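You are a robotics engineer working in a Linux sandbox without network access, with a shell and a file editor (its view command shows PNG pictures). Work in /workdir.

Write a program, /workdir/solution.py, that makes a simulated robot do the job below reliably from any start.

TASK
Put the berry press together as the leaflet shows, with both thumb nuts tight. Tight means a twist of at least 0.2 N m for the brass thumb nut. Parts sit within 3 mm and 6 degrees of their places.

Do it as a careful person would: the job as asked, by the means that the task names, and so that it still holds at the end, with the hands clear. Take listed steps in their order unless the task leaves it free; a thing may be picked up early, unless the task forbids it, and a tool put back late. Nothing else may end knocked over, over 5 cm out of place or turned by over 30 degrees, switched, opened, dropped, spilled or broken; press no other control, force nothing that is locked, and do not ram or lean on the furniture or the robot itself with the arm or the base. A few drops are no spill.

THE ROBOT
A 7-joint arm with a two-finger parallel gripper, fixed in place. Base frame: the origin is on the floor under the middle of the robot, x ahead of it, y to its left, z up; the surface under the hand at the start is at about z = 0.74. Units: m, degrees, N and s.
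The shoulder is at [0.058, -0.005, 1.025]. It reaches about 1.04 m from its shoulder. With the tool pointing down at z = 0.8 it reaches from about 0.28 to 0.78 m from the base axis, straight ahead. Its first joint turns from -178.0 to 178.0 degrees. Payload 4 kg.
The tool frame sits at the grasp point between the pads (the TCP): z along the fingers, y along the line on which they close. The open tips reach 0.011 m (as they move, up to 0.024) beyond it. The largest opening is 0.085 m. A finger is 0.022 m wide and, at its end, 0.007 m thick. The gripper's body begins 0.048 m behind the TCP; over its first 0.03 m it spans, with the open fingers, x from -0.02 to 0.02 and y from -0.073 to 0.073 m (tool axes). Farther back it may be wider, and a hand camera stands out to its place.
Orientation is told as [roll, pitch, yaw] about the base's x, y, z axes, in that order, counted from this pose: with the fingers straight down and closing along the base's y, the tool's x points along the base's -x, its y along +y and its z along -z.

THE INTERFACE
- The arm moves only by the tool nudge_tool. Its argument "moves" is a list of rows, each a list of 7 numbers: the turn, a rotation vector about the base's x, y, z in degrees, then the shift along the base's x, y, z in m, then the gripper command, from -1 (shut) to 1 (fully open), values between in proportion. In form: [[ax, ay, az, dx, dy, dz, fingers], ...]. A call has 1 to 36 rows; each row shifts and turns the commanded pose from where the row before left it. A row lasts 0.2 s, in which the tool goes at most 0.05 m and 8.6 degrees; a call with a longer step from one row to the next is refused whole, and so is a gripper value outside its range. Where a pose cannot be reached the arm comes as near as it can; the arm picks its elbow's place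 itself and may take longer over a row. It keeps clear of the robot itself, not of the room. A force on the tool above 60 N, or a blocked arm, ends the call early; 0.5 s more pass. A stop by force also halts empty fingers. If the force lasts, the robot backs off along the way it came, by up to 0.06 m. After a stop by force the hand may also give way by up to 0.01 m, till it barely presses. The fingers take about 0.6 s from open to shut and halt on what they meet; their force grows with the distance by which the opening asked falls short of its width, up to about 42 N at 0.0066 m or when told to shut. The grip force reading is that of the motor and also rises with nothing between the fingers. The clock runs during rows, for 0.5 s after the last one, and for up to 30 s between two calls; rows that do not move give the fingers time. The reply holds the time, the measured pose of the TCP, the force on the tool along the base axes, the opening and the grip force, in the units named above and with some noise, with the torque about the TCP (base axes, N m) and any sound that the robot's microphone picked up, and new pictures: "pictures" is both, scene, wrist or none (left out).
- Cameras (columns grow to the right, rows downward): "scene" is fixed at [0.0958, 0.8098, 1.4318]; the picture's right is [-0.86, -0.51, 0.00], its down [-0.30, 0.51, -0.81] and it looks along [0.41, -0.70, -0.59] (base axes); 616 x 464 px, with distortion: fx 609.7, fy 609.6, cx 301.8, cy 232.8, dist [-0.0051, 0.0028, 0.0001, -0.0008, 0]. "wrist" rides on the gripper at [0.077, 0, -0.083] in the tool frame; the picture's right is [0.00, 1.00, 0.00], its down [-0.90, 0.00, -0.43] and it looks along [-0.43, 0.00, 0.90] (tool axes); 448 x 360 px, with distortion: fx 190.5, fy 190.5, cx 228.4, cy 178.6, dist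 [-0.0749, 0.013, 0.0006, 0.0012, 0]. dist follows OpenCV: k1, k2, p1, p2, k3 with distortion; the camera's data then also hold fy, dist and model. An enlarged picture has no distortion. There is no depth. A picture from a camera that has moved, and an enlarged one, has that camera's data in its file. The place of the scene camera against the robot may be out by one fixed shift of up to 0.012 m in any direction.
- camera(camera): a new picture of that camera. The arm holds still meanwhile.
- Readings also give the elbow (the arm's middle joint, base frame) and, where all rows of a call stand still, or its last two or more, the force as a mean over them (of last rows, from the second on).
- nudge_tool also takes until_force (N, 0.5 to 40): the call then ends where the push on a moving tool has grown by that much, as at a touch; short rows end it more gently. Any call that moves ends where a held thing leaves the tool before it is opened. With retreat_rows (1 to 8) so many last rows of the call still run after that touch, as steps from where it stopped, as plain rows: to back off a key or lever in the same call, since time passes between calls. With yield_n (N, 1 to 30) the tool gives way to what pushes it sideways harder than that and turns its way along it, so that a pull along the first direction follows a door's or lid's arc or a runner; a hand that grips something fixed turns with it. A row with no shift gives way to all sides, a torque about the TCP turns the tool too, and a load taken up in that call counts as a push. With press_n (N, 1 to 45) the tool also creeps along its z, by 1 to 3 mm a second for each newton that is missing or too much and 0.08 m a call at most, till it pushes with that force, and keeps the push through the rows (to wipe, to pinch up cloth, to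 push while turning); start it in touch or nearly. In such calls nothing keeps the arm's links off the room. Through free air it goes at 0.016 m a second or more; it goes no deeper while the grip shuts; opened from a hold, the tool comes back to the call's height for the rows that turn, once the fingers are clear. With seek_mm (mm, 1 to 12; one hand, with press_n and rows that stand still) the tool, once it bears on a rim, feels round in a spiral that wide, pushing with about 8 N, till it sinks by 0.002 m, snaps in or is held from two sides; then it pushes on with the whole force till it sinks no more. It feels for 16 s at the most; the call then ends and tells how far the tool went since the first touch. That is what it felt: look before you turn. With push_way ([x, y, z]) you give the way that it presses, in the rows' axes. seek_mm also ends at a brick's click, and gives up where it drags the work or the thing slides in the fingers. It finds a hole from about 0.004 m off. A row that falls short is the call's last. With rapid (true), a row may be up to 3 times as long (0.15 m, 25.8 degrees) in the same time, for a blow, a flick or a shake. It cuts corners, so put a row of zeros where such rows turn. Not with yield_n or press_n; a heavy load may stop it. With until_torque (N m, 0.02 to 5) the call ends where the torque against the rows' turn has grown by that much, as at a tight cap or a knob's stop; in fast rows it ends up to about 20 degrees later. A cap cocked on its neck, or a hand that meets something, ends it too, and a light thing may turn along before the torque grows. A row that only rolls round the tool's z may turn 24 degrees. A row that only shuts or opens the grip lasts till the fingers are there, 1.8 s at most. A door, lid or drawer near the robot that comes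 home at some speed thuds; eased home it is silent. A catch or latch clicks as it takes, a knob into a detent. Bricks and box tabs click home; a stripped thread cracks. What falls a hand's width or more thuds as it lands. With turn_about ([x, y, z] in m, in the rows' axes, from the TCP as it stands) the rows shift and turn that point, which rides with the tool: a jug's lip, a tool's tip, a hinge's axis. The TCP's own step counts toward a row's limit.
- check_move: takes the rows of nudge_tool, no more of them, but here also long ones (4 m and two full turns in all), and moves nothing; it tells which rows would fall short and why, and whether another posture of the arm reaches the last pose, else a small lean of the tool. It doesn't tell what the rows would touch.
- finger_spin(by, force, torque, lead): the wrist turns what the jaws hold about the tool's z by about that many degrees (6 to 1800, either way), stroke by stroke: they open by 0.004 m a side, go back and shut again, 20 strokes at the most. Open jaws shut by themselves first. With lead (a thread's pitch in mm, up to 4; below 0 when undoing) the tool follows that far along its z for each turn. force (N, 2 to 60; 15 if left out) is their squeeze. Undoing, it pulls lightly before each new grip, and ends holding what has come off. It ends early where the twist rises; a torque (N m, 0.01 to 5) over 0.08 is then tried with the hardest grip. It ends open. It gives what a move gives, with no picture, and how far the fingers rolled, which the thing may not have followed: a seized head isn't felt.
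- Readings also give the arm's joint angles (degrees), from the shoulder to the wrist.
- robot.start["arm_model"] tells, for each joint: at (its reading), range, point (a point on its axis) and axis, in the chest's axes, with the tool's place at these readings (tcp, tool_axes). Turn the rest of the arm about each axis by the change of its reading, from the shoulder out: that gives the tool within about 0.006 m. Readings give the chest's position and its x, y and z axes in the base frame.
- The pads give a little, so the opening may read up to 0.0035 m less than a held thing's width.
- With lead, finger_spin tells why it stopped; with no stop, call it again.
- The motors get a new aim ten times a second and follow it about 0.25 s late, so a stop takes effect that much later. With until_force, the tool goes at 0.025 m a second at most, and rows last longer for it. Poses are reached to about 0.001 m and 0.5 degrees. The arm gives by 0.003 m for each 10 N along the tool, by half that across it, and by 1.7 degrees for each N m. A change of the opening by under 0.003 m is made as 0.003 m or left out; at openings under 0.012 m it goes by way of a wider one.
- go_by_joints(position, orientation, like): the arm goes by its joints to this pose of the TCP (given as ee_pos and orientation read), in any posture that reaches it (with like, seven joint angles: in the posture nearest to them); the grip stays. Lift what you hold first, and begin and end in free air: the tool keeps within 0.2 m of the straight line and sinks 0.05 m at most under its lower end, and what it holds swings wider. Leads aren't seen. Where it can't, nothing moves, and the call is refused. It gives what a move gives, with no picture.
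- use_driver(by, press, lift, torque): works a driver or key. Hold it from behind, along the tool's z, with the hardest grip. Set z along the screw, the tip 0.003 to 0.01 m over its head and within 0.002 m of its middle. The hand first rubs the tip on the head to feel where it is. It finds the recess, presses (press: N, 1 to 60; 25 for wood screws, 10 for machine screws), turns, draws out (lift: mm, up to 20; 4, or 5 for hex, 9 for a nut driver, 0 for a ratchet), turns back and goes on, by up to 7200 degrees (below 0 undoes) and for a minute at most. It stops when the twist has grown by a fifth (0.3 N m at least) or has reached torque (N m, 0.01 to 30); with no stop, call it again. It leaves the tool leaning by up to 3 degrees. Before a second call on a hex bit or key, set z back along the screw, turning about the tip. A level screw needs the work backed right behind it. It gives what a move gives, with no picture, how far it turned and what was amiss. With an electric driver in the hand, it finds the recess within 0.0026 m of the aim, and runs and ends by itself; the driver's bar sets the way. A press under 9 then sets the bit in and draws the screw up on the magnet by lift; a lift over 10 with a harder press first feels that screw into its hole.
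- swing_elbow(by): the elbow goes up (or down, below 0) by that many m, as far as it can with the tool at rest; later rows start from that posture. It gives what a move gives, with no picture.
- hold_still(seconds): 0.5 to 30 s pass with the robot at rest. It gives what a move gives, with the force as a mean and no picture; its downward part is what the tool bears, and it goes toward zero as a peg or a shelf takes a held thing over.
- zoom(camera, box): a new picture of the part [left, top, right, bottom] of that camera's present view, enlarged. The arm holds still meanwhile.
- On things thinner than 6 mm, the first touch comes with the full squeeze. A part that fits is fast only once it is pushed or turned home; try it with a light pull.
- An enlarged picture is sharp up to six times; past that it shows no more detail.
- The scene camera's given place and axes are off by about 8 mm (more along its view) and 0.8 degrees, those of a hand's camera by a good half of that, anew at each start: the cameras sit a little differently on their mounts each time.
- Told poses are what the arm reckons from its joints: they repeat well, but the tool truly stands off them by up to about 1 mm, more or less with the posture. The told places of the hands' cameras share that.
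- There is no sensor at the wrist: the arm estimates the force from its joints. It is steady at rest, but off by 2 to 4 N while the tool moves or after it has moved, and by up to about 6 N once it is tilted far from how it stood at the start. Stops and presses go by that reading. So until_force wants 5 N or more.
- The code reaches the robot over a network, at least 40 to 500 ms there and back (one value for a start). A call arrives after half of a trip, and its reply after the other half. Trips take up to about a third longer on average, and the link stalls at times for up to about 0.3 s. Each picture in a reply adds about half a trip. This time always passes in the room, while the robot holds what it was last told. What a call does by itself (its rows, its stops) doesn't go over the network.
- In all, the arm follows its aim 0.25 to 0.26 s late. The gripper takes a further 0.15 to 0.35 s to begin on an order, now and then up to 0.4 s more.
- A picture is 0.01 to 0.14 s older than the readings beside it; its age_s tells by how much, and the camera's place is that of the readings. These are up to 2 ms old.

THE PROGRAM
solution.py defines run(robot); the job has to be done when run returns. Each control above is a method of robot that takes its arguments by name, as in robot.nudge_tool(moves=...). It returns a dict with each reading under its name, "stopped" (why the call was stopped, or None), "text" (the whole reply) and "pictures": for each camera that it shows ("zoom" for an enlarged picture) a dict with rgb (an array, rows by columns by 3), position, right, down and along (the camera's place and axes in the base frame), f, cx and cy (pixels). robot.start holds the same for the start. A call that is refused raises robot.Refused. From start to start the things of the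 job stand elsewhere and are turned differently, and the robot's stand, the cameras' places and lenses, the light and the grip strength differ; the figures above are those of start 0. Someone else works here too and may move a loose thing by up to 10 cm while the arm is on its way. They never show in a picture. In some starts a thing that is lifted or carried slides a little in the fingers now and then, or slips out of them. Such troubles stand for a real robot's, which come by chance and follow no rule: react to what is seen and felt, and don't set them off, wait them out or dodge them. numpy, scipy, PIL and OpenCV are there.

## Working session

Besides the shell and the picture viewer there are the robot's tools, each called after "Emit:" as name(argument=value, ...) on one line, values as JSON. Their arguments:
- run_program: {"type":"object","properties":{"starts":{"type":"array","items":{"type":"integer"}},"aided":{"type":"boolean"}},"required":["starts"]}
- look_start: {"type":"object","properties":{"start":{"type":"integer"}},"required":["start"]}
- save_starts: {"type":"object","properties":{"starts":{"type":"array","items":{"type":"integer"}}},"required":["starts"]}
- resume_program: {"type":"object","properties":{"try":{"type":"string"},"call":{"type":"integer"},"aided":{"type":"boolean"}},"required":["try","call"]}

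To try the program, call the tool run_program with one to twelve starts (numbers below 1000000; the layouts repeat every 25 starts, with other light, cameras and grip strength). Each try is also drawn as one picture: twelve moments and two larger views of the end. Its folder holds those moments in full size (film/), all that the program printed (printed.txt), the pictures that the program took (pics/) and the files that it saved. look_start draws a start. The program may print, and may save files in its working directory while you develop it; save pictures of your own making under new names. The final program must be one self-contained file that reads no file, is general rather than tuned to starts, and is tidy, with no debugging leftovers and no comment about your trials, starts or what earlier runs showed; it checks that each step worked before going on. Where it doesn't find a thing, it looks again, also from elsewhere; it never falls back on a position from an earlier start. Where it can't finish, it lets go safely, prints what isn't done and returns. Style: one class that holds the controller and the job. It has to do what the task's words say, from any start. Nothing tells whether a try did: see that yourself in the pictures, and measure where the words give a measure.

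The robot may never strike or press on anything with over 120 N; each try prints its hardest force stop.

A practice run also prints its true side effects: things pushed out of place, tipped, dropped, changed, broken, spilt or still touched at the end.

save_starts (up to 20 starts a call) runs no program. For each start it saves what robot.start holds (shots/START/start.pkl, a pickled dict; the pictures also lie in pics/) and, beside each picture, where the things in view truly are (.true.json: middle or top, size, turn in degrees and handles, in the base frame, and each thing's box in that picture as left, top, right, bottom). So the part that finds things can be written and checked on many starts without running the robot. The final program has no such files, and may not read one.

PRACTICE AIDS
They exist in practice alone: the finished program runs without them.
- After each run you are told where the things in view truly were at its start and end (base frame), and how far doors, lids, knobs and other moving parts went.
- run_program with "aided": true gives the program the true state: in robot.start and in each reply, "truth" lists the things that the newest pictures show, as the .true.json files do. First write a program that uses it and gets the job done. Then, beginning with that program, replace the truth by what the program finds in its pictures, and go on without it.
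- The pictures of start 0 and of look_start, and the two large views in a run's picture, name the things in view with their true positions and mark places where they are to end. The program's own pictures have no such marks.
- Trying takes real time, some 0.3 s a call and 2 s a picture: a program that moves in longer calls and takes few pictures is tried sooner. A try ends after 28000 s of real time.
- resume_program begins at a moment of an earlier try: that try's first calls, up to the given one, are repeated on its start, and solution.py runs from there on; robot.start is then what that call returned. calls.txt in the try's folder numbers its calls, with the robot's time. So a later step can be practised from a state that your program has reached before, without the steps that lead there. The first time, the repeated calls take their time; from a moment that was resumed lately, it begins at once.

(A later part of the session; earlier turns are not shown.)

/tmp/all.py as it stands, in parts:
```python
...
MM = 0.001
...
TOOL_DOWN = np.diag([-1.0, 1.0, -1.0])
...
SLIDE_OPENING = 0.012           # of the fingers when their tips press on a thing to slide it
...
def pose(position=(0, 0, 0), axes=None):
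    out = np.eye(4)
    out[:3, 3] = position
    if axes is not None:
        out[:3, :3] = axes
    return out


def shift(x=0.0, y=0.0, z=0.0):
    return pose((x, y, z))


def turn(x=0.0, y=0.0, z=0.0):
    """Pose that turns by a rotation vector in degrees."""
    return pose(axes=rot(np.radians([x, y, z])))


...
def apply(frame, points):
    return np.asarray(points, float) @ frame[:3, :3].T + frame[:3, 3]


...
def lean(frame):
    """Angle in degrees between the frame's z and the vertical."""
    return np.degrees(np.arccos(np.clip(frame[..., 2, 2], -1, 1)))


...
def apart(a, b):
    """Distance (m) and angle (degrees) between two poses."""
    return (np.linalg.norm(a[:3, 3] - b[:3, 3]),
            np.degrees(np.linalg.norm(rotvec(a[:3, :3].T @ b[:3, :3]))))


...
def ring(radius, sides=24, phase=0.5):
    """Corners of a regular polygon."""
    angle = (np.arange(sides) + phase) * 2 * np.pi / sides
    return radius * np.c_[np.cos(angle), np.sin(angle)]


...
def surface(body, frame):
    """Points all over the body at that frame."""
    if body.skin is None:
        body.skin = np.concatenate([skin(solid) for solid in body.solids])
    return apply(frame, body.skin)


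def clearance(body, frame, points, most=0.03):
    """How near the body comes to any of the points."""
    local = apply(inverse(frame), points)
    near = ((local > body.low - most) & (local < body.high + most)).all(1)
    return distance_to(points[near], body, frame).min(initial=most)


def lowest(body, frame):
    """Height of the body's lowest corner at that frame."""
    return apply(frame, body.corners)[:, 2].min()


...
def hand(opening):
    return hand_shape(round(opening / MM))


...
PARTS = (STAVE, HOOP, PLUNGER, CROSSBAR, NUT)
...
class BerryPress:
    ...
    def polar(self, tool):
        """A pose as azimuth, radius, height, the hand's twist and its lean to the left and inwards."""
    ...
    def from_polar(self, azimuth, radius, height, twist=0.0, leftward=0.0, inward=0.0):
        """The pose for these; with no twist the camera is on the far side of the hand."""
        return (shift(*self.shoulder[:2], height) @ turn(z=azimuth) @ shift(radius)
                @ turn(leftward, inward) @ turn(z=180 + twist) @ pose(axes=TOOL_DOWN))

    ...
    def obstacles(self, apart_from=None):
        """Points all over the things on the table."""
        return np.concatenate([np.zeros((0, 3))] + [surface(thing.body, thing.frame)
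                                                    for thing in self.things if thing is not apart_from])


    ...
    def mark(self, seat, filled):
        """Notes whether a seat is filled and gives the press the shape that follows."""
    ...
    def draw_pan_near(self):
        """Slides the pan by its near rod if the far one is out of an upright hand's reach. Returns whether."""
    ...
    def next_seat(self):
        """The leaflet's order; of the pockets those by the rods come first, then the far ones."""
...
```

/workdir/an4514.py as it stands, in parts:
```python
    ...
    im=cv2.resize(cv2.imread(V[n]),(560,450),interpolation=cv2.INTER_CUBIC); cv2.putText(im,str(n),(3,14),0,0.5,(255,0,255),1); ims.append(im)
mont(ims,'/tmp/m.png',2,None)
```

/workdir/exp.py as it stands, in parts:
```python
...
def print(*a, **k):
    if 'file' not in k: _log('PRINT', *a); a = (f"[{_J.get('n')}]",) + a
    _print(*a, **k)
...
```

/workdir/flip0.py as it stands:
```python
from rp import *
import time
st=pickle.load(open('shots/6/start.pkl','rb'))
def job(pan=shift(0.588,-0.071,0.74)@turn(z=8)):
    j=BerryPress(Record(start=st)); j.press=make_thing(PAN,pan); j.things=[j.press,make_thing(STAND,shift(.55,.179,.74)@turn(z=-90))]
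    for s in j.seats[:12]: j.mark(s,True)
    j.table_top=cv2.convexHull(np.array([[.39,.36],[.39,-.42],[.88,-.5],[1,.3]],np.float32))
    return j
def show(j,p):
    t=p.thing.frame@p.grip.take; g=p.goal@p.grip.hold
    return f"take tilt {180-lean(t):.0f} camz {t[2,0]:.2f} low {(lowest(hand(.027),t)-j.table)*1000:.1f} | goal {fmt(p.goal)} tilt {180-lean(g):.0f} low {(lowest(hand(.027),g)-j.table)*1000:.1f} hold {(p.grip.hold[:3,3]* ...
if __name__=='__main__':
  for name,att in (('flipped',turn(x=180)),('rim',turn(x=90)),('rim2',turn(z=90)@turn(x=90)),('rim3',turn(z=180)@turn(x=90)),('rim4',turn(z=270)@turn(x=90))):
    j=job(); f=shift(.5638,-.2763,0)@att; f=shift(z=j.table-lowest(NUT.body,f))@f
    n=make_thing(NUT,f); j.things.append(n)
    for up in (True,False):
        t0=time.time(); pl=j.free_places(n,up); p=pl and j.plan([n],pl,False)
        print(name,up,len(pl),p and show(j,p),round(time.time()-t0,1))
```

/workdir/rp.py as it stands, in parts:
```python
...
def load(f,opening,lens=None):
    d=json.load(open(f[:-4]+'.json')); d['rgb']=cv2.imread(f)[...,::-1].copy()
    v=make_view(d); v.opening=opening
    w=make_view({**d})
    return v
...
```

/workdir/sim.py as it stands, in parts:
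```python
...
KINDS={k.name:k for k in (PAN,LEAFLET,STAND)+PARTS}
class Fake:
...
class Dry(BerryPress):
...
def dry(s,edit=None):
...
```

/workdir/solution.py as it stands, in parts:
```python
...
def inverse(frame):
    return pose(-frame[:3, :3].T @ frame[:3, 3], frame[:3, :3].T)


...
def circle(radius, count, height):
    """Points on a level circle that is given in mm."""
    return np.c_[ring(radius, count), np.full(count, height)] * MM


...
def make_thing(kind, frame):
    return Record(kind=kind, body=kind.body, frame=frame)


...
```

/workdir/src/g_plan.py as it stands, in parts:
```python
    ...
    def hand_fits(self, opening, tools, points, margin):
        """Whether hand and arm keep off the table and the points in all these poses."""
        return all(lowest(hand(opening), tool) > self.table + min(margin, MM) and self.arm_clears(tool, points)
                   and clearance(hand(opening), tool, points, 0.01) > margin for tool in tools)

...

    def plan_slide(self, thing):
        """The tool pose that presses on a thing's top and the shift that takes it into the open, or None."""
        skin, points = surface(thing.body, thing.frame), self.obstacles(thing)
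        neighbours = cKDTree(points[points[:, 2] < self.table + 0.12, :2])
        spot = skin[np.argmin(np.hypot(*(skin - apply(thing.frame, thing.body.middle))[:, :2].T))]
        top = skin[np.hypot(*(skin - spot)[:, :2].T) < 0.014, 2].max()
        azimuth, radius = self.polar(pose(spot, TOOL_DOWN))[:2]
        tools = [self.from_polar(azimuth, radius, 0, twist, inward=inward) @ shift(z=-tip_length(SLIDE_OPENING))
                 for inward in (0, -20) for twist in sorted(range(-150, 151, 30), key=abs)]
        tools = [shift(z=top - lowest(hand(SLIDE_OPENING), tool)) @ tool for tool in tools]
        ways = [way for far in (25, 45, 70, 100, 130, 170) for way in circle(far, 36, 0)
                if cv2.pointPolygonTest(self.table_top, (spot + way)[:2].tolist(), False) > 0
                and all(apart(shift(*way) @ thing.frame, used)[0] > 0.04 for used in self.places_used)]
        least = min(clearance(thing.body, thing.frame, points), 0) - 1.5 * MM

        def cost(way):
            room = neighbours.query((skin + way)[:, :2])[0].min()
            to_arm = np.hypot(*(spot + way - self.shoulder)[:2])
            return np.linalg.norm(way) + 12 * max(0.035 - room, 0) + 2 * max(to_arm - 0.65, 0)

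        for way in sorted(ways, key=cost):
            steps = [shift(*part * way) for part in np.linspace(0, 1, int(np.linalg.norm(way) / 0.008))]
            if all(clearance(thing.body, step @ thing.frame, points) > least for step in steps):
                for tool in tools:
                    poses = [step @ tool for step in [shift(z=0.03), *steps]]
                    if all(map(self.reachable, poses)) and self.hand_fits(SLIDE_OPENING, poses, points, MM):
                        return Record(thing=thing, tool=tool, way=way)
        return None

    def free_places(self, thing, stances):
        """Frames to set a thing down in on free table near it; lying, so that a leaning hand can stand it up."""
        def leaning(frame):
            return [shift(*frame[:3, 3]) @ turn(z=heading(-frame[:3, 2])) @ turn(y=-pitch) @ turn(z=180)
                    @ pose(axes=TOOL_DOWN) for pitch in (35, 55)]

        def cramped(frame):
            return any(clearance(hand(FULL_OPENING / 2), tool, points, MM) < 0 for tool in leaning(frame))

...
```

```bash
cd /workdir && cat sim.py; cat flip2.py | head -60; cat sim2.py | head -60
```

```text
# offline dry run of the planner on surveyed layouts
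from dbg import *
KINDS={k.name:k for k in (PAN,LEAFLET,STAND)+PARTS}
class Fake:
    Refused=KeyError
    def __init__(s,n): s.start=pickle.load(open(f'shots/{n}/start.pkl','rb'))
class Dry(BerryPress):
    def move(self,*goals,**o):
        for g in goals:
            self.aim=self.tool=g; j=self.posture(g); self.reply=dict(self.reply); self.reply['joint angles']=j
            if self.overreach(g)>0.001 or j[3]>143 or abs(j[6])>172 or j[5]>118 or j[5]<5: self.log.append(f'!reach{j.round().astype(int).tolist()}')
        return False
    def take(self,p):
        t=p.thing.frame@p.grip.take; self.opening=self.width=p.grip.width+2*p.gap
        self.fly(t@self.standoff(p.thing.body,p.grip.hold)); self.move(t)
        self.log.append(f'{p.thing.kind.name[:2]}:w{p.grip.width*1000:.0f}t{180-lean(t):.0f}'+(f'r{np.degrees(np.arcsin(t[2,1])):.0f}' if abs(t[2,1])>.05 else '')+f'z{p.grip.hold[2,3]*1000:.0f}'+('g5' if p.gap<.006 else ''))
        self.things=[o for o in self.things if o is not p.thing]; self.width=p.grip.width; self.opening=0
        self.load=Record(kind=p.thing.kind,body=p.thing.body,width=self.width,frame=inverse(p.grip.hold),unsquared=[]); return True
    def grip(self,o): self.opening=o; self.width=max(o,0.014)
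    def set_down(self,g):
        self.fly(self.holding_at(g,0.02)); self.move(self.holding_at(g)); self.log.append(f'>park{lean(g):.0f}/t{180-lean(self.tool):.0f}'); self.let_go()
    def insert(self,seat):
        self.fly(self.holding_at(self.press.frame@seat,self.load.kind.clear)); self.move(self.holding_at(self.press.frame@seat))
    def spin(self,*a): return True
    def sight_seated(self,t): pass
    def correct(self,*g,**o): return self.move(*g)
    def finish(self,seat,thing):
        if thing.kind is NUT: self.tighten(thing)
        seat.filled=True; self.places_used=[]; self.things=[o for o in self.things if o is not thing]
        self.press.body=shape(self.press.body.parts+[moved(p,seat.frame) for p in thing.body.parts])
    def check_table(self,a): self.log.append('drag')
    def look(self,p=None): return None
    def sight_press(self,*a): pass
    def view_press(self): return []
def dry(s,edit=None):
    j=Dry(Fake(s)); j.log=[]; j.things=[make_thing(KINDS[n],f) for n,f in pickle.load(open(f'v/things{s}.pkl','rb'))]; j.press=j.things[0]
    j.table_top=cv2.convexHull(np.concatenate([apply(t.frame,t.body.corners) for t in j.things])[:,:2].astype(np.float32))
    if edit: edit(j)
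    t0=time.time()
    try:
        for i in range(25 if edit is None else 8):
            if all(x.filled for x in j.seats): break
            j.step()
    except RuntimeError as e: j.log.append('FAIL '+str(e))
    print(s,f'{time.time()-t0:.0f}s',*[x for i,x in enumerate(j.log) if not(x[0]=='!' and j.log[i-1][0]=='!')])
BerryPress.step.__globals__['polish']=lambda v,t,o: t
if __name__=='__main__':
    for s in map(int,sys.argv[1:]): dry(s)
from flip0 import *
for att,nm in ((np.eye(4),'up'),(turn(x=180),'flip')):
  for d in (0.097,0.105,0.115,0.125):
    out=''
    for a in range(0,360,20):
        j=job(); f=j.press.frame@turn(z=a)@shift(d)@att; f=shift(z=j.table-lowest(NUT.body,f))@f
        if clearance(NUT.body,f,j.obstacles())<0: out+='.'; continue
        n=make_thing(NUT,f); j.things.append(n)
        pl=j.free_places(n,NUT.rests[0 if nm=='up' else 2])[:12]
        out+='o' if j.plan([n],pl,False) else 'X'
    print(nm,d,out)
from sim import *
def mk(name,att,yaw):
    def edit(j):
        order=[k.name for k in PARTS]
        for s in j.seats:
            if order.index(s.kind.name)<order.index(name):
                s.filled=True; j.press.body=shape(j.press.body.parts+[moved(p,s.frame) for p in s.kind.body.parts])
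        j.things=[t for t in j.things if t.kind.name not in order[:order.index(name)]]
        t=next(t for t in j.things if t.kind.name==name)
        at=turn(z=yaw)@att; m=apply(t.frame,t.body.middle)
        t.frame=shift(m[0],m[1],0.74)@shift(*-apply(at,t.body.middle)[:2],-lowest(t.body,at))@at
        j.seats=[s for s in j.seats if order.index(s.kind.name)<=order.index(name)]
        j.log.append(f'{name} lean{lean(att):.0f} yaw{yaw}')
    return edit
s=int(sys.argv[1])
for name,att in (('plunger',turn(x=110)),('crossbar',turn(x=90)),('nut',turn(x=90)),('nut',turn(x=180))):
    for yaw in (0,90,200):
        dry(s,mk(name,att,yaw))
```

```bash
cd /workdir && ls v/things*.pkl; nproc; cat > sim5.py <<'E'
from sim import *
rng=np.random.default_rng(int(sys.argv[1]))
lays=sorted(int(f[8:-4]) for f in glob.glob('v/things*.pkl') if f[8:-4].isdigit())
def mk(name):
    def edit(j):
        order=[k.name for k in PARTS]; kind=KINDS[name]
        for s in j.seats:
            if order.index(s.kind.name)<order.index(name): j.mark(s,True)
        j.things=[t for t in j.things if t.kind.name not in order[:order.index(name)]]
        mine=[t for t in j.things if t.kind is kind]; seats=[s for s in j.seats if s.kind is kind]
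        t=mine[rng.integers(len(mine))]
        for o,s in zip([m for m in mine if m is not t],rng.permutation(len(seats))):
            j.mark(seats[s],True); j.things=[x for x in j.things if x is not o]
        j.seats=[s for s in j.seats if order.index(s.kind.name)<=order.index(name)]
        atts=[f for g in kind.rests[1:] for f in g]
        pts=j.obstacles(t); m0=apply(t.frame,t.body.middle); p=j.press.frame[:3,3]
        while True:
            a=atts[rng.integers(len(atts))]@turn(z=kind.period*rng.integers(360//kind.period))
            m=m0+(p-m0)*rng.uniform(0,1.1)+rng.normal(0,.05,3)
            at=turn(z=rng.uniform(0,360))@a
            f=shift(m[0],m[1],j.table)@shift(*-apply(at,t.body.middle)[:2],-lowest(t.body,at))@at
            if clearance(t.body,f,pts)>0.001 and np.hypot(*(m-p)[:2])>.09: break
        t.frame=f
        def sl(pl): j.log.append(f'slide{np.linalg.norm(pl.way)*1000:.0f}'); pl.thing.frame=shift(*pl.way)@pl.thing.frame
        j.slide=sl
        st=j.step
        def step():
            try: st()
            except RuntimeError as e:
                if not (j.log and j.log[-1].startswith('slide')): raise
                j.log.append('.')
        j.step=step
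        j.log.append(f'{name} lean{lean(f):.0f} r{np.hypot(*(m-j.shoulder)[:2]):.2f} dp{np.hypot(*(m-p)[:2]):.2f} gap{clearance(t.body,f,pts)*1000:.0f} |')
    return edit
for i in range(int(sys.argv[2])):
    dry(lays[rng.integers(len(lays))],mk(['stave','stave','stave','nut','nut','plunger','crossbar'][rng.integers(7)]))
    sys.stdout.flush()
E
for i in 1 2 3 4; do OMP_NUM_THREADS=1 timeout 500 python sim5.py $i 14 > /tmp/f$i.txt 2>&1 & sleep 1; done; wait; cat /tmp/f[1-4].txt | cut -c1-190
```

```text
v/things0.pkl
v/things1.pkl
v/things10.pkl
v/things1041.pkl
v/things14.pkl
v/things16.pkl
v/things17.pkl
v/things18.pkl
v/things2.pkl
v/things3.pkl
v/things5.pkl
v/things6.pkl
v/things8.pkl
v/things9.pkl
2
8 13s nut lean180 r0.28 dp0.42 gap30 | nu:w27t30z-14 >park90/t60 nu:w27t30z26 >park0/t60 nu:w27t0z27
1 153s stave lean90 r0.77 dp0.16 gap16 | st:w14t30z53 >park0/t60 st:w34t0z79 >park0/t0 st:w34t0z79 >park0/t0 st:w34t0z79 >park0/t0 st:w34t0z79 >park0/t0 st:w34t0z79 >park0/t0 st:w14t0z80 >pa
3 14s crossbar lean90 r0.70 dp0.16 gap14 | drag cr:w14t0z7 >park90/t0 cr:w12t45z44 >park0/t45 cr:w25t0z27
9 12s plunger lean110 r0.66 dp0.13 gap3 | pl:w23t29r28z55g5 >park110/t5 pl:w23t50z97 >park0/t60 pl:w23t0z96
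14 4s crossbar lean90 r0.72 dp0.34 gap30 | cr:w12t45z44 >park0/t45 cr:w25t0z27
1041 7s crossbar lean90 r0.56 dp0.15 gap2 | cr:w14t0z7 >park90/t0 cr:w12t45z44 >park0/t45 cr:w25t0z27
6 4s plunger lean110 r0.60 dp0.18 gap2 | !reach[6, 12, 0, 88, 0, 79, 174] pl:w23t52r14z67 >park0/t60 pl:w23t0z96
16 8s stave lean90 r0.56 dp0.22 gap6 | !reach[5, 12, 0, 86, 0, 82, 175] st:w14t46r-6z88g5 >park0/t45 st:w14t0z86
1 5s crossbar lean90 r0.72 dp0.24 gap30 | cr:w24t30z35 !reach[-77, 47, 0, 85, -25, 24, 174] >park0/t60 cr:w25t0z27
9 72s stave lean90 r0.48 dp0.46 gap30 | st:w14t45z82 >park0/t45 st:w14t0z80 >park0/t0 st:w14t0z80 >park0/t0 st:w14t0z80 >park0/t0 st:w14t0z80 >park0/t0 st:w14t0z80 >park0/t0 st:w14t0z80 >par
8 10s nut lean180 r0.53 dp0.15 gap30 | nu:w27t60z-9 >park90/t30 nu:w27t30z26 >park0/t60 nu:w27t0z27
16 5s crossbar lean90 r0.56 dp0.16 gap28 | !reach[5, 12, 0, 86, 0, 82, 175] cr:w24t30z35 >park0/t60 cr:w25t0z27
18 60s stave lean90 r0.59 dp0.12 gap3 | st:w34t0z40g5 >park90/t0 drag st:w34t45z76 >park0/t45 st:w14t0z80 >park0/t0 st:w14t0z80 >park0/t0 st:w14t0z80 >park0/t0 st:w14t0z80 >park0/t0 st:w14t0
17 3s plunger lean110 r0.63 dp0.21 gap17 | drag pl:w23t52r14z69 >park0/t60 pl:w23t0z96
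17 9s stave lean90 r0.62 dp0.23 gap14 | drag st:w14t45z77 >park0/t45 st:w14t0z86
0 131s stave lean90 r0.68 dp0.14 gap21 | st:w14t0z56 >park90/t0 st:w14t30z47 >park0/t60 st:w14t0z80 >park0/t0 st:w14t0z80 >park0/t0 st:w14t0z80 >park0/t0 st:w14t0z80 >park0/t0 st:w14t0z80 >p
Traceback (most recent call last):
  File "/workdir/sim5.py", line 36, in <module>
    dry(lays[rng.integers(len(lays))],mk(['stave','stave','stave','nut','nut','plunger','crossbar'][rng.integers(7)]))
    ~~~^^^^^^^^^^^^^^^^^^^^^^^^^^^^^^^^^^^^^^^^^^^^^^^^^^^^^^^^^^^^^^^^^^^^^^^^^^^^^^^^^^^^^^^^^^^^^^^^^^^^^^^^^^^^^^^
  File "/workdir/sim.py", line 38, in dry
    if edit: edit(j)
             ~~~~^^^
  File "/workdir/sim5.py", line 11, in edit
    t=mine[rng.integers(len(mine))]
           ~~~~~~~~~~~~^^^^^^^^^^^
  File "numpy/random/_generator.pyx", line 677, in numpy.random._generator.Generator.integers
  File "numpy/random/_bounded_integers.pyx", line 1334, in numpy.random._bounded_integers._rand_int64
ValueError: high <= 0
17 12s stave lean90 r0.41 dp0.29 gap30 | drag st:w34t45z76 >park0/t45 st:w14t0z86
8 11s stave lean90 r0.49 dp0.25 gap27 | st:w14t45z85 >park0/t45 st:w14t0z86
0 14s crossbar lean90 r0.65 dp0.14 gap1 | cr:w14t0z7 >park90/t0 cr:w12t45z44 >park0/t45 cr:w25t0z27
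5 11s stave lean90 r0.40 dp0.20 gap16 | st:w14t30z79 >park0/t60 st:w14t0z86
1 31s stave lean90 r0.65 dp0.15 gap1 | st:w14t15z48 >park90/t15 st:w14t60z101
1 12s crossbar lean90 r0.71 dp0.15 gap12 | cr:w14t15z7 >park90/t15 cr:w12t45z44 >park0/t45 cr:w25t0z27
0 17s stave lean90 r0.52 dp0.10 gap1 | FAIL no way was found to take the stave where it lay
14 18s nut lean90 r0.59 dp0.18 gap30 | nu:w27t0z9 >park90/t0 nu:w27t60z28 >park0/t30 nu:w27t0z27
16 9s stave lean90 r0.32 dp0.18 gap30 | !reach[5, 12, 0, 86, 0, 82, 175] st:w34t31r7z70g5 >park0/t60 st:w14t0z80
8 10s crossbar lean90 r0.62 dp0.29 gap30 | cr:w14t0z7 >park90/t0 cr:w12t45z44 >park0/t45 cr:w25t0z27
10 12s nut lean180 r0.68 dp0.20 gap30 | drag nu:w27t60z-9 >park90/t30 nu:w27t60z28 >park0/t30 nu:w27t0z27
6 13s nut lean90 r0.63 dp0.10 gap9 | !reach[6, 12, 0, 88, 0, 79, 174] nu:w27t15z2g5 >park90/t15 nu:w27t60z28 >park0/t30 nu:w27t0z27
2 6s stave lean90 r0.45 dp0.28 gap30 | !reach[5, 14, 0, 93, 0, 73, 175] st:w14t30z79 >park0/t60 st:w14t0z80
9 9s stave lean90 r0.40 dp0.25 gap30 | st:w14t45z82 >park0/t45 st:w14t0z86
16 16s crossbar lean90 r0.74 dp0.38 gap14 | !reach[5, 12, 0, 86, 0, 82, 175] cr:w14t8r-8z7 >park90/t0 cr:w12t45z44 >park0/t45 cr:w25t0z27
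1 37s stave lean90 r0.62 dp0.19 gap3 | st:w14t21r-14z71g5 >park90/t15 st:w14t30z79 >park0/t60 st:w14t0z80
0 7s plunger lean110 r0.70 dp0.15 gap6 | pl:w23t52r14z61 >park0/t60 pl:w23t0z96
10 13s crossbar lean90 r0.69 dp0.24 gap27 | drag cr:w14t0z7 >park90/t0 cr:w12t45z44 >park0/t45 cr:w25t0z27
9 17s nut lean180 r0.54 dp0.35 gap30 | nu:w27t60z-9 >park90/t30 nu:w27t60z28 >park0/t30 nu:w27t0z27
1 8s stave lean90 r0.71 dp0.18 gap30 | st:w34t31r7z70 >park0/t60 st:w14t0z80
16 95s stave lean90 r0.35 dp0.31 gap30 | !reach[5, 12, 0, 86, 0, 82, 175] st:w14t0z72 >park90/t0 st:w14t45z82 >park0/t45 st:w34t0z79 >park0/t0 st:w34t0z79 >park0/t0 st:w34t0z79 >park0/t0 st:
17 10s nut lean90 r0.69 dp0.11 gap7 | drag nu:w27t0z9 >park90/t0 nu:w27t30z26 >park0/t60 nu:w27t0z27
18 9s nut lean180 r0.68 dp0.15 gap30 | drag nu:w27t60z-9 >park90/t30 nu:w27t60z28 >park0/t30 nu:w27t0z27
18 7s stave lean90 r0.55 dp0.32 gap30 | drag st:w34t0z72 >park90/t0 st:w34t30z85 >park0/t60 st:w14t0z86
Traceback (most recent call last):
  File "/workdir/sim5.py", line 36, in <module>
    dry(lays[rng.integers(len(lays))],mk(['stave','stave','stave','nut','nut','plunger','crossbar'][rng.integers(7)]))
    ~~~^^^^^^^^^^^^^^^^^^^^^^^^^^^^^^^^^^^^^^^^^^^^^^^^^^^^^^^^^^^^^^^^^^^^^^^^^^^^^^^^^^^^^^^^^^^^^^^^^^^^^^^^^^^^^^^
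  File "/workdir/sim.py", line 38, in dry
    if edit: edit(j)
             ~~~~^^^
  File "/workdir/sim5.py", line 11, in edit
    t=mine[rng.integers(len(mine))]
           ~~~~~~~~~~~~^^^^^^^^^^^
  File "numpy/random/_generator.pyx", line 677, in numpy.random._generator.Generator.integers
  File "numpy/random/_bounded_integers.pyx", line 1334, in numpy.random._bounded_integers._rand_int64
ValueError: high <= 0
```

```bash
cd /workdir && python - <<'E'
s=open('sim5.py').read()
s=s.replace("""        for o,s in zip([m for m in mine if m is not t],rng.permutation(len(seats))):
            j.mark(seats[s],True); j.things=[x for x in j.things if x is not o]
""","""        others=[m for m in mine if m is not t]
        for o in others:
            j.mark(j.next_seat(),True); j.things=[x for x in j.things if x is not o]
""")
s=s.replace("        t=mine[rng","        if not mine: raise KeyError\n        t=mine[rng")
s=s.replace("m=m0+(p-m0)*rng.uniform(0,1.1)+rng.normal(0,.05,3)","m=p+rng.normal(0,.08,3)")
s=s.replace("if clearance(t.body,f,pts)>0.001 and","if 0.012>clearance(t.body,f,pts)>0.0005 and clearance(j.press.body,j.press.frame,surface(t.body,f))>0 and")
s=s.replace("        t.frame=f\n","        t.frame=f; pickle.dump((j.lay,[(x.kind.name,x.frame) for x in j.things],[x.filled for x in j.seats],j.table_top),open(f'/tmp/case{sys.argv[1]}_{i}.pkl','wb')); j.log.append(f'#{sys.argv[1]}_{i}')\n")
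s=s.replace("    dry(lays[rng.integers(len(lays))],mk(['stave','stave','stave','nut','nut','plunger','crossbar'][rng.integers(7)]))","    Dry.lay=lays[rng.integers(len(lays))]\n    try: dry(Dry.lay,mk(['stave','stave','stave','nut','nut'][rng.integers(5)]))\n    except KeyError: pass")
s=s.replace("        j.slide=sl\n","        j.slide=sl; j.draw_pan_near=lambda: False\n")
s=s.replace("        order=[k.name for k in PARTS]; kind=KINDS[name]\n","        order=[k.name for k in PARTS]; kind=KINDS[name]\n        while j.draw_pan_near(): pass\n        j.log=[]\n")
open('sim5.py','w').write(s)
E
for i in 1 2; do OMP_NUM_THREADS=1 timeout 560 python sim5.py $i 40 > /tmp/f$i.txt 2>&1 & sleep 2; done; wait; cat /tmp/f[1-2].txt | sed -E 's/!reach\[[^]]*\] //g' | cut -c1-150 | awk '{print}' | grep -E "FAIL|slide|Error"; cat /tmp/f[1-2].txt | wc -l
```

```text
8 14s #1_9 nut lean90 r0.71 dp0.10 gap6 | FAIL no way was found to take the nut where it lay
9 15s #1_10 nut lean180 r0.66 dp0.10 gap7 | FAIL no way was found to take the nut where it lay
1 27s #1_13 stave lean90 r0.73 dp0.11 gap6 | FAIL no way was found to take the stave where it lay
8 7s #1_25 nut lean180 r0.77 dp0.12 gap9 | FAIL no way was found to take the nut where it lay
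3 11s #1_32 stave lean90 r0.50 dp0.11 gap6 | FAIL no way was found to take the stave where it lay
0 18s #1_35 nut lean180 r0.64 dp0.12 gap6 | FAIL no way was found to take the nut where it lay
6 17s #1_39 nut lean180 r0.66 dp0.13 gap7 | FAIL no way was found to take the nut where it lay
9 15s #2_4 nut lean90 r0.65 dp0.10 gap1 | FAIL no way was found to take the nut where it lay
0 12s #2_11 nut lean90 r0.67 dp0.11 gap9 | FAIL no way was found to take the nut where it lay
10 13s #2_17 nut lean90 r0.51 dp0.10 gap2 | FAIL no way was found to take the nut where it lay
18 13s #2_18 nut lean90 r0.69 dp0.10 gap6 | FAIL no way was found to take the nut where it lay
1 16s #2_26 nut lean90 r0.67 dp0.10 gap6 | FAIL no way was found to take the nut where it lay
10 16s #2_35 nut lean180 r0.68 dp0.10 gap9 | FAIL no way was found to take the nut where it lay
0 13s #2_37 nut lean90 r0.47 dp0.11 gap11 | FAIL no way was found to take the nut where it lay
75
```

```bash
cd /workdir && cat > t13.py <<'E'
from sim import *
def case(name):
    lay,things,filled,top=pickle.load(open(f'/tmp/case{name}.pkl','rb'))
    j=Dry(Fake(lay)); j.log=[]; j.things=[make_thing(KINDS[n],f) for n,f in things]; j.press=j.things[0]; j.table_top=top
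    for s,fl in zip(j.seats,filled):
        if fl: j.mark(s,True)
    k=j.next_seat().kind; t=next(t for t in j.things if t.kind is k)
    return j,t
BAD='1_9 1_10 1_13 1_25 1_32 1_35 1_39 2_4 2_11 2_17 2_18 2_26 2_35 2_37'.split()
if __name__=='__main__':
    ims=[]
    for name in BAD:
        j,t=case(name); im=np.full((300,300,3),255,np.uint8); c=j.press.frame[:3,3]
        P=lambda p:(int(150-(p[1]-c[1])*800),int(150-(p[0]-c[0])*800))
        pts=j.obstacles(t)
        for p in pts[np.argsort(pts[:,2])]:
            h=int(np.clip((p[2]-j.table)/.2,0,1)*255); cv2.circle(im,P(p),1,(255-h,160-h//2,h),-1)
        for p in surface(t.body,t.frame): cv2.circle(im,P(p),1,(0,150,0),-1)
        cv2.putText(im,name,(3,15),0,.5,(0,0,0)); ims.append(im)
        print(name,t.kind.name,(apply(inverse(j.press.frame),apply(t.frame,t.body.middle))*1000).round())
    ims+=[np.zeros_like(im)]*(15-len(ims))
    cv2.imwrite('/tmp/m.png',np.vstack([np.hstack(ims[i:i+5]) for i in (0,5,10)]))
E
python t13.py; mkdir -p cases && cp /tmp/case*.pkl cases/; sed -n 246,353p solution.py
```

```text
1_9 nut [-83. -63.  14.]
1_10 nut [-94. -40.   8.]
1_13 stave [  29. -102.   17.]
1_25 nut [  47. -116.    7.]
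1_32 stave [99. 55.  7.]
1_35 nut [ -26. -114.    8.]
1_39 nut [125.  -8.   8.]
2_4 nut [-98. -28.  14.]
2_11 nut [-97.  45.  14.]
2_17 nut [-80.  56.  13.]
2_18 nut [-92. -44.  13.]
2_26 nut [ 94. -39.  14.]
2_35 nut [91. 51.  7.]
2_37 nut [103.  36.  14.]
# ---------------------------------------------------------------- the hand, in the tool frame

LENS = pose([0.077, 0.0, -0.083],
            np.array([[0, 1, 0], [-0.9021, 0, -0.4316], [-0.4316, 0, 0.9021]]).T)


def tip_length(opening):
    """How far the finger tips reach beyond the TCP at this opening."""
    return np.sqrt(0.0575 ** 2 - (opening / 2 - 0.0057) ** 2) - 0.033


@functools.lru_cache(maxsize=None)
def hand_shape(millimetres, whole=True):
    """The hand at an opening: all of it, or only what its own camera can see."""
    half, tip = millimetres / 2, tip_length(millimetres * MM) / MM
    parts = [prism(ring(41, 12), -150, -85), prism(rectangle(44, 76), -100, -48 if whole else -54)]
    if whole:
        parts += [prism(ring(48, 12), -330, -150), prism(rectangle(24, 38) - [50, 0], -128, -72),
                  prism(rectangle(62, 40) + [70, 0], -122, -72),
                  prism(rectangle(55, 96) + [57, 0], -185, -125)]
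    pad = rectangle(7.5, 38) + [half + 3.75, tip - 19]
    back = np.array([[half + 7, tip - 5], [half + 7, tip - 46], [half + 15, tip - 46], [half + 13.5, tip - 8]])
    inner = np.array([[half, tip - 38], [3, -80], [25, -85], [half + 18, tip - 46], [half + 14, tip - 38]])
    outer = np.array([[half + 14, tip - 38], [25, -98], [min(half + 52, 70), -98],
                      [min(half + 54, 73), -72], [half + 32, tip - 44]])
    for side in (90, -90):
        at = turn(z=side) @ turn(x=90)
        parts += [prism(pad, -11, 11, at=at), prism(back, -9, 9, at=at),
                  prism(inner, -19.5, 19.5, at=at), prism(outer, -14, 14, at=at)]
    return shape(parts)


def hand(opening):
    return hand_shape(round(opening / MM))


# ---------------------------------------------------------------- the things, each standing on z = 0

LEAFLET_FACE = turn(x=62)


def pan_shape():
    """x runs through the rods. The spout may be on either side, so it is there twice, undrawn."""
    parts = [prism(ring(82, 48), 0, 25, drawn="st"), marking(ring(78.9, 48), 25),
             prism(octagon(65), 25, 38, drawn="st"), marking(octagon(44.6), 38)]
    holes = np.concatenate([[[0, 0]]] + [ring(12 * k, 6 * k, 0) for k in (1, 2, 3)])
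    parts += [marking(ring(1.9, 10) + hole, 38) for hole in holes]
    pocket = np.array([[47, 17.2], [61.3, 17.2], [61.3, -17.2], [47, -17.2]])
    parts += [marking(pocket, 38, turn(z=angle), closed=False) for angle in range(0, 360, 45)]
    for side in (0, 180):
        at = turn(z=side) @ shift(ROD)
        parts += [prism(rectangle(25.4, 28), 0, 19.5, at=at), prism(ring(7), 19.5, 145.7, at=at),
                  prism(ring(4), 145.7, 166, at=at, drawn="s"),
                  prism(ring(4), 166, 168.8, ring(2.6), at=at, drawn="st"),
                  prism(rectangle(22, 22) + [0, 90], 0, 22, at=turn(z=side), drawn="")]
    return shape(parts)


def stave_shape():
    body, tongue = rectangle(34, 14), rectangle(32, 6)
    return shape([prism(rectangle(32, 12), 0, 2, body, drawn="b"), prism(body, 2, 82),
                  prism(tongue, 82, 94, drawn="bs"), prism(tongue, 94, 100, rectangle(28, 2), drawn="st")])


def hoop_shape():
    """The lugs lie on y."""
    outer, inner = octagon(59.9), octagon(57.5)
    parts = [prism(np.array([outer[k - 1], outer[k], inner[k], inner[k - 1]]), 0, 16, drawn="")
             for k in range(8)]
    parts += [marking(edge, height) for edge in (outer, inner) for height in (0, 16)]
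    lug = np.array([[6, 1.9], [6, 14.2], [4.2, 16], [-4.2, 16], [-6, 14.2], [-6, 1.9], [-4.2, 0.1], [4.2, 0.1]])
    for side in (0, 180):
        at = turn(z=side) @ turn(x=90)
        parts += [prism(lug, 59.9, 80.2, at=at, drawn="st"),
                  prism(lug, 80.2, 82, np.clip(lug, [-4.2, 1.9], [4.2, 14.2]), at=at, drawn="st")]
    return shape(parts)


def plunger_shape():
    return shape([prism(ring(43.6, 48), 0, 11.6), prism(ring(11), 11.6, 92, drawn="bs"),
                  prism(ring(11.4), 92, 100.8)])


def crossbar_shape():
    parts = [prism(rectangle(157.6, 25), 0, 13.6), prism(ring(12), 13.6, 22),
             prism(ring(6), 22, 44, drawn="s"), prism(ring(9), 44, 58),
             prism(ring(4), -43.3, 43.3, at=shift(z=0.052) @ turn(y=90))]
    for side in (-1, 1):
        at = shift(side * ROD)
        parts += [prism(ring(13.95), 0, 14, at=at), marking(ring(4.45), 14, at)]
    return shape(parts)


def nut_shape():
    """A knurled disc on a collar; the bore is countersunk on the collar's side."""
    return shape([prism(ring(13.5), 3.7, 14.5), marking(ring(4.3), 14.5),
                  prism(ring(10.2), 0, 3.7, drawn="bs"), marking(ring(5.15), 0, turn(x=180))])


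def stand_shape():
    parts = [prism(rectangle(208, 88), 0, 12, drawn="t")]
    for y in (-30, 30):
        parts.append(prism(rectangle(199, 25.5) + [0, y], 12, 24.5))
        parts += [marking(rectangle(35.5, 15.5) + [x, y], 24.5) for x in (-75, -25, 25, 75)]
    return shape(parts)


def leaflet_shape():
```

View /tmp/m.png

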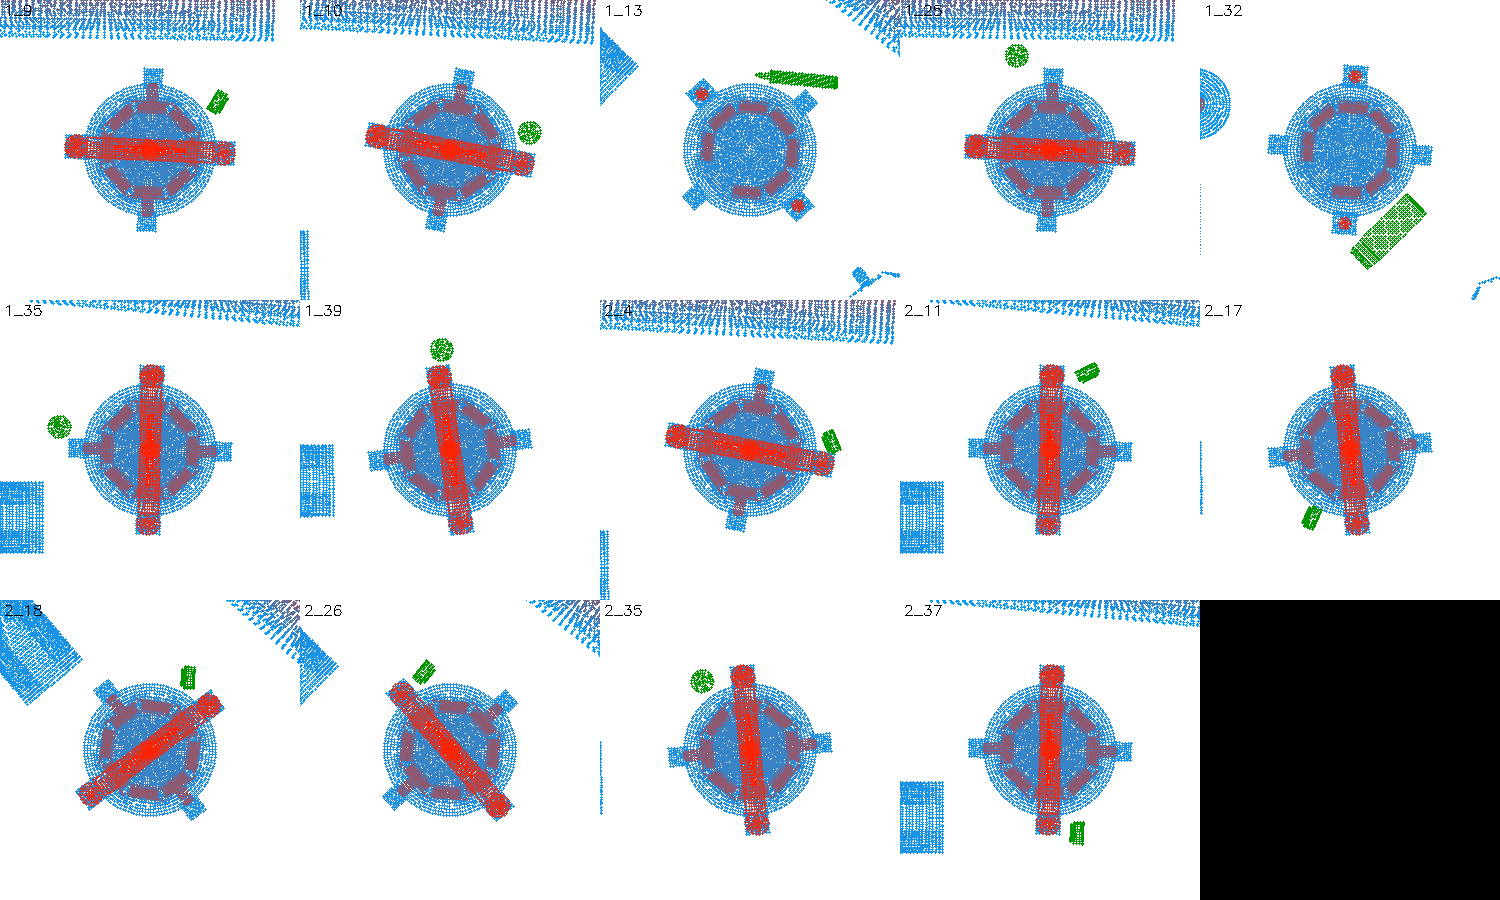

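```bash
cd /workdir && python - <<'E'
from ed import sub
s=open('src/g_plan.py').read()
a=s.index('    def plan_slide'); b=s.index('    def free_places')
new='''    def pressing_poses(self, spot, points):
        """Poses, the upright ones first, in which the hand can come down on a spot with its finger tips."""
        azimuth, radius = self.polar(pose(spot, TOOL_DOWN))[:2]
        tilts = [(0, 0), *ring(15, 8, 0), *ring(30, 8, 0), *ring(42, 8, 0)]
        for tilt, twist in itertools.product(tilts, sorted(range(-150, 151, 30), key=abs)):
            tool = self.from_polar(azimuth, radius, 0, twist, *tilt)
            corners = apply(tool, hand(SLIDE_OPENING).corners)
            tips = corners[corners[:, 2] < corners[:, 2].min() + MM]
            tool = shift(*(spot - tips.mean(0))) @ tool
            way_down = [shift(z=height) @ tool for height in np.arange(0, 0.2, 0.02)]
            if all(map(self.reachable, way_down[:3])) and self.hand_fits(SLIDE_OPENING, way_down, points, 2 * MM):
                yield tool

    def plan_slide(self, thing):
        """The tool pose that presses on a thing's top and the shift that takes it into the open, or None."""
        def cost(way):
            room = neighbours.query((skin + way)[:, :2])[0].min()
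            to_arm = np.hypot(*(spot + way - self.shoulder)[:2])
            return np.linalg.norm(way) + 12 * max(0.035 - room, 0) + 2 * max(to_arm - 0.65, 0)

        skin, points = surface(thing.body, thing.frame), self.obstacles(thing)
        neighbours = cKDTree(points[points[:, 2] < self.table + 0.12, :2])
        spot = skin[np.argmin(np.hypot(*(skin - apply(thing.frame, thing.body.middle))[:, :2].T))]
        spot = np.r_[spot[:2], skin[np.hypot(*(skin - spot)[:, :2].T) < 0.014, 2].max()]
        tools = list(itertools.islice(self.pressing_poses(spot, points), 20))
        ways = [way for far in (25, 45, 70, 100, 130, 170) for way in circle(far, 36, 0)
                if cv2.pointPolygonTest(self.table_top, (spot + way)[:2].tolist(), False) > 0
                and all(apart(shift(*way) @ thing.frame, used)[0] > 0.04 for used in self.places_used)]
        least = min(clearance(thing.body, thing.frame, points), 0) - 1.5 * MM
        for way in sorted(ways, key=cost):
            steps = [shift(*part * way) for part in np.linspace(1, 0, int(np.linalg.norm(way) / 0.008))]
            if all(clearance(thing.body, step @ thing.frame, points) > least for step in steps):
                for tool in tools:
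                    poses = [step @ tool for step in [shift(z=0.04) @ steps[0], *steps]]
                    if all(map(self.reachable, poses)) and self.hand_fits(SLIDE_OPENING, poses, points, MM):
                        return Record(thing=thing, tool=tool, way=way)
        return None

'''
open('src/g_plan.py','w').write(s[:a]+new+s[b:])
E
cat > t14.py <<'E'
from t13 import *
for name in (sys.argv[1:] or BAD):
    j,t=case(name); t0=time.time(); j.draw_pan_near=lambda: False
    def sl(pl): j.log.append(f'slide{(pl.way[:2]*1000).round()} lean{180-lean(pl.tool):.0f}'); pl.thing.frame=shift(*pl.way)@pl.thing.frame
    j.slide=sl; k=t.kind
    for i in range(8):
        if not any(x.kind is k for x in j.things): break
        try: j.step()
        except RuntimeError as e:
            if not (j.log and j.log[-1].startswith('slide')): j.log.append('FAIL'); break
            j.log.append('.')
    print(name,k.name,f'{time.time()-t0:.0f}s',*[x for x in j.log if x[0]!='!'],flush=True)
E
(timeout 550 python t14.py 1_9 1_10 1_13 1_25 1_32 1_35 1_39 > /tmp/f1.txt 2>&1 & sleep 2; timeout 550 python t14.py 2_4 2_11 2_17 2_18 2_26 2_35 2_37 > /tmp/f2.txt 2>&1; wait); cat /tmp/f[12].txt
```

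```text
1_9 nut 21s slide[ -4. -45.] lean15 . nu:w27t30z-0 >park90/t30 nu:w27t30z26 >park0/t60 nu:w27t0z27
1_10 nut 20s slide[-30. -63.] lean42 . nu:w27t60z-9 >park90/t30 nu:w27t30z26 >park0/t60 nu:w27t0z27
1_13 stave 56s slide[40. 57.] lean15 . st:w14t60r4z101g5
1_25 nut 9s FAIL
1_32 stave 14s slide[-43. -12.] lean15 . st:w34t31r7z70 >park0/t60 st:w14t0z86
1_35 nut 25s slide[-4. 45.] lean15 . nu:w27t30z-14 >park90/t60 nu:w27t0z9 >park90/t0 nu:w27t60z28 >park0/t30 nu:w27t0z27
1_39 nut 9s FAIL
2_4 nut 13s FAIL
2_11 nut 18s slide[-18. -68.] lean30 . nu:w27t15r-15z9 >park90/t0 nu:w27t30z26 >park0/t60 nu:w27t0z27
2_17 nut 41s slide[-26.  37.] lean30 . nu:w27t0z2 >park90/t0 nu:w27t0z9 >park90/t0 nu:w27t30z26 >park0/t60 nu:w27t0z27
2_18 nut 24s slide[40. 57.] lean30 . nu:w27t45z4 >park90/t45 nu:w27t30z26 >park0/t60 nu:w27t0z27
2_26 nut 25s slide[30. 63.] lean30 . nu:w27t30z26 >park0/t60 nu:w27t0z27
2_35 nut 30s slide[-30.  63.] lean30 . nu:w27t30z-14 >park90/t60 nu:w27t0z9 >park90/t0 nu:w27t30z26 >park0/t60 nu:w27t0z27
2_37 nut 15s slide[-14. -20.] lean30 . nu:w27t30z26 >park0/t60 nu:w27t0z27
```

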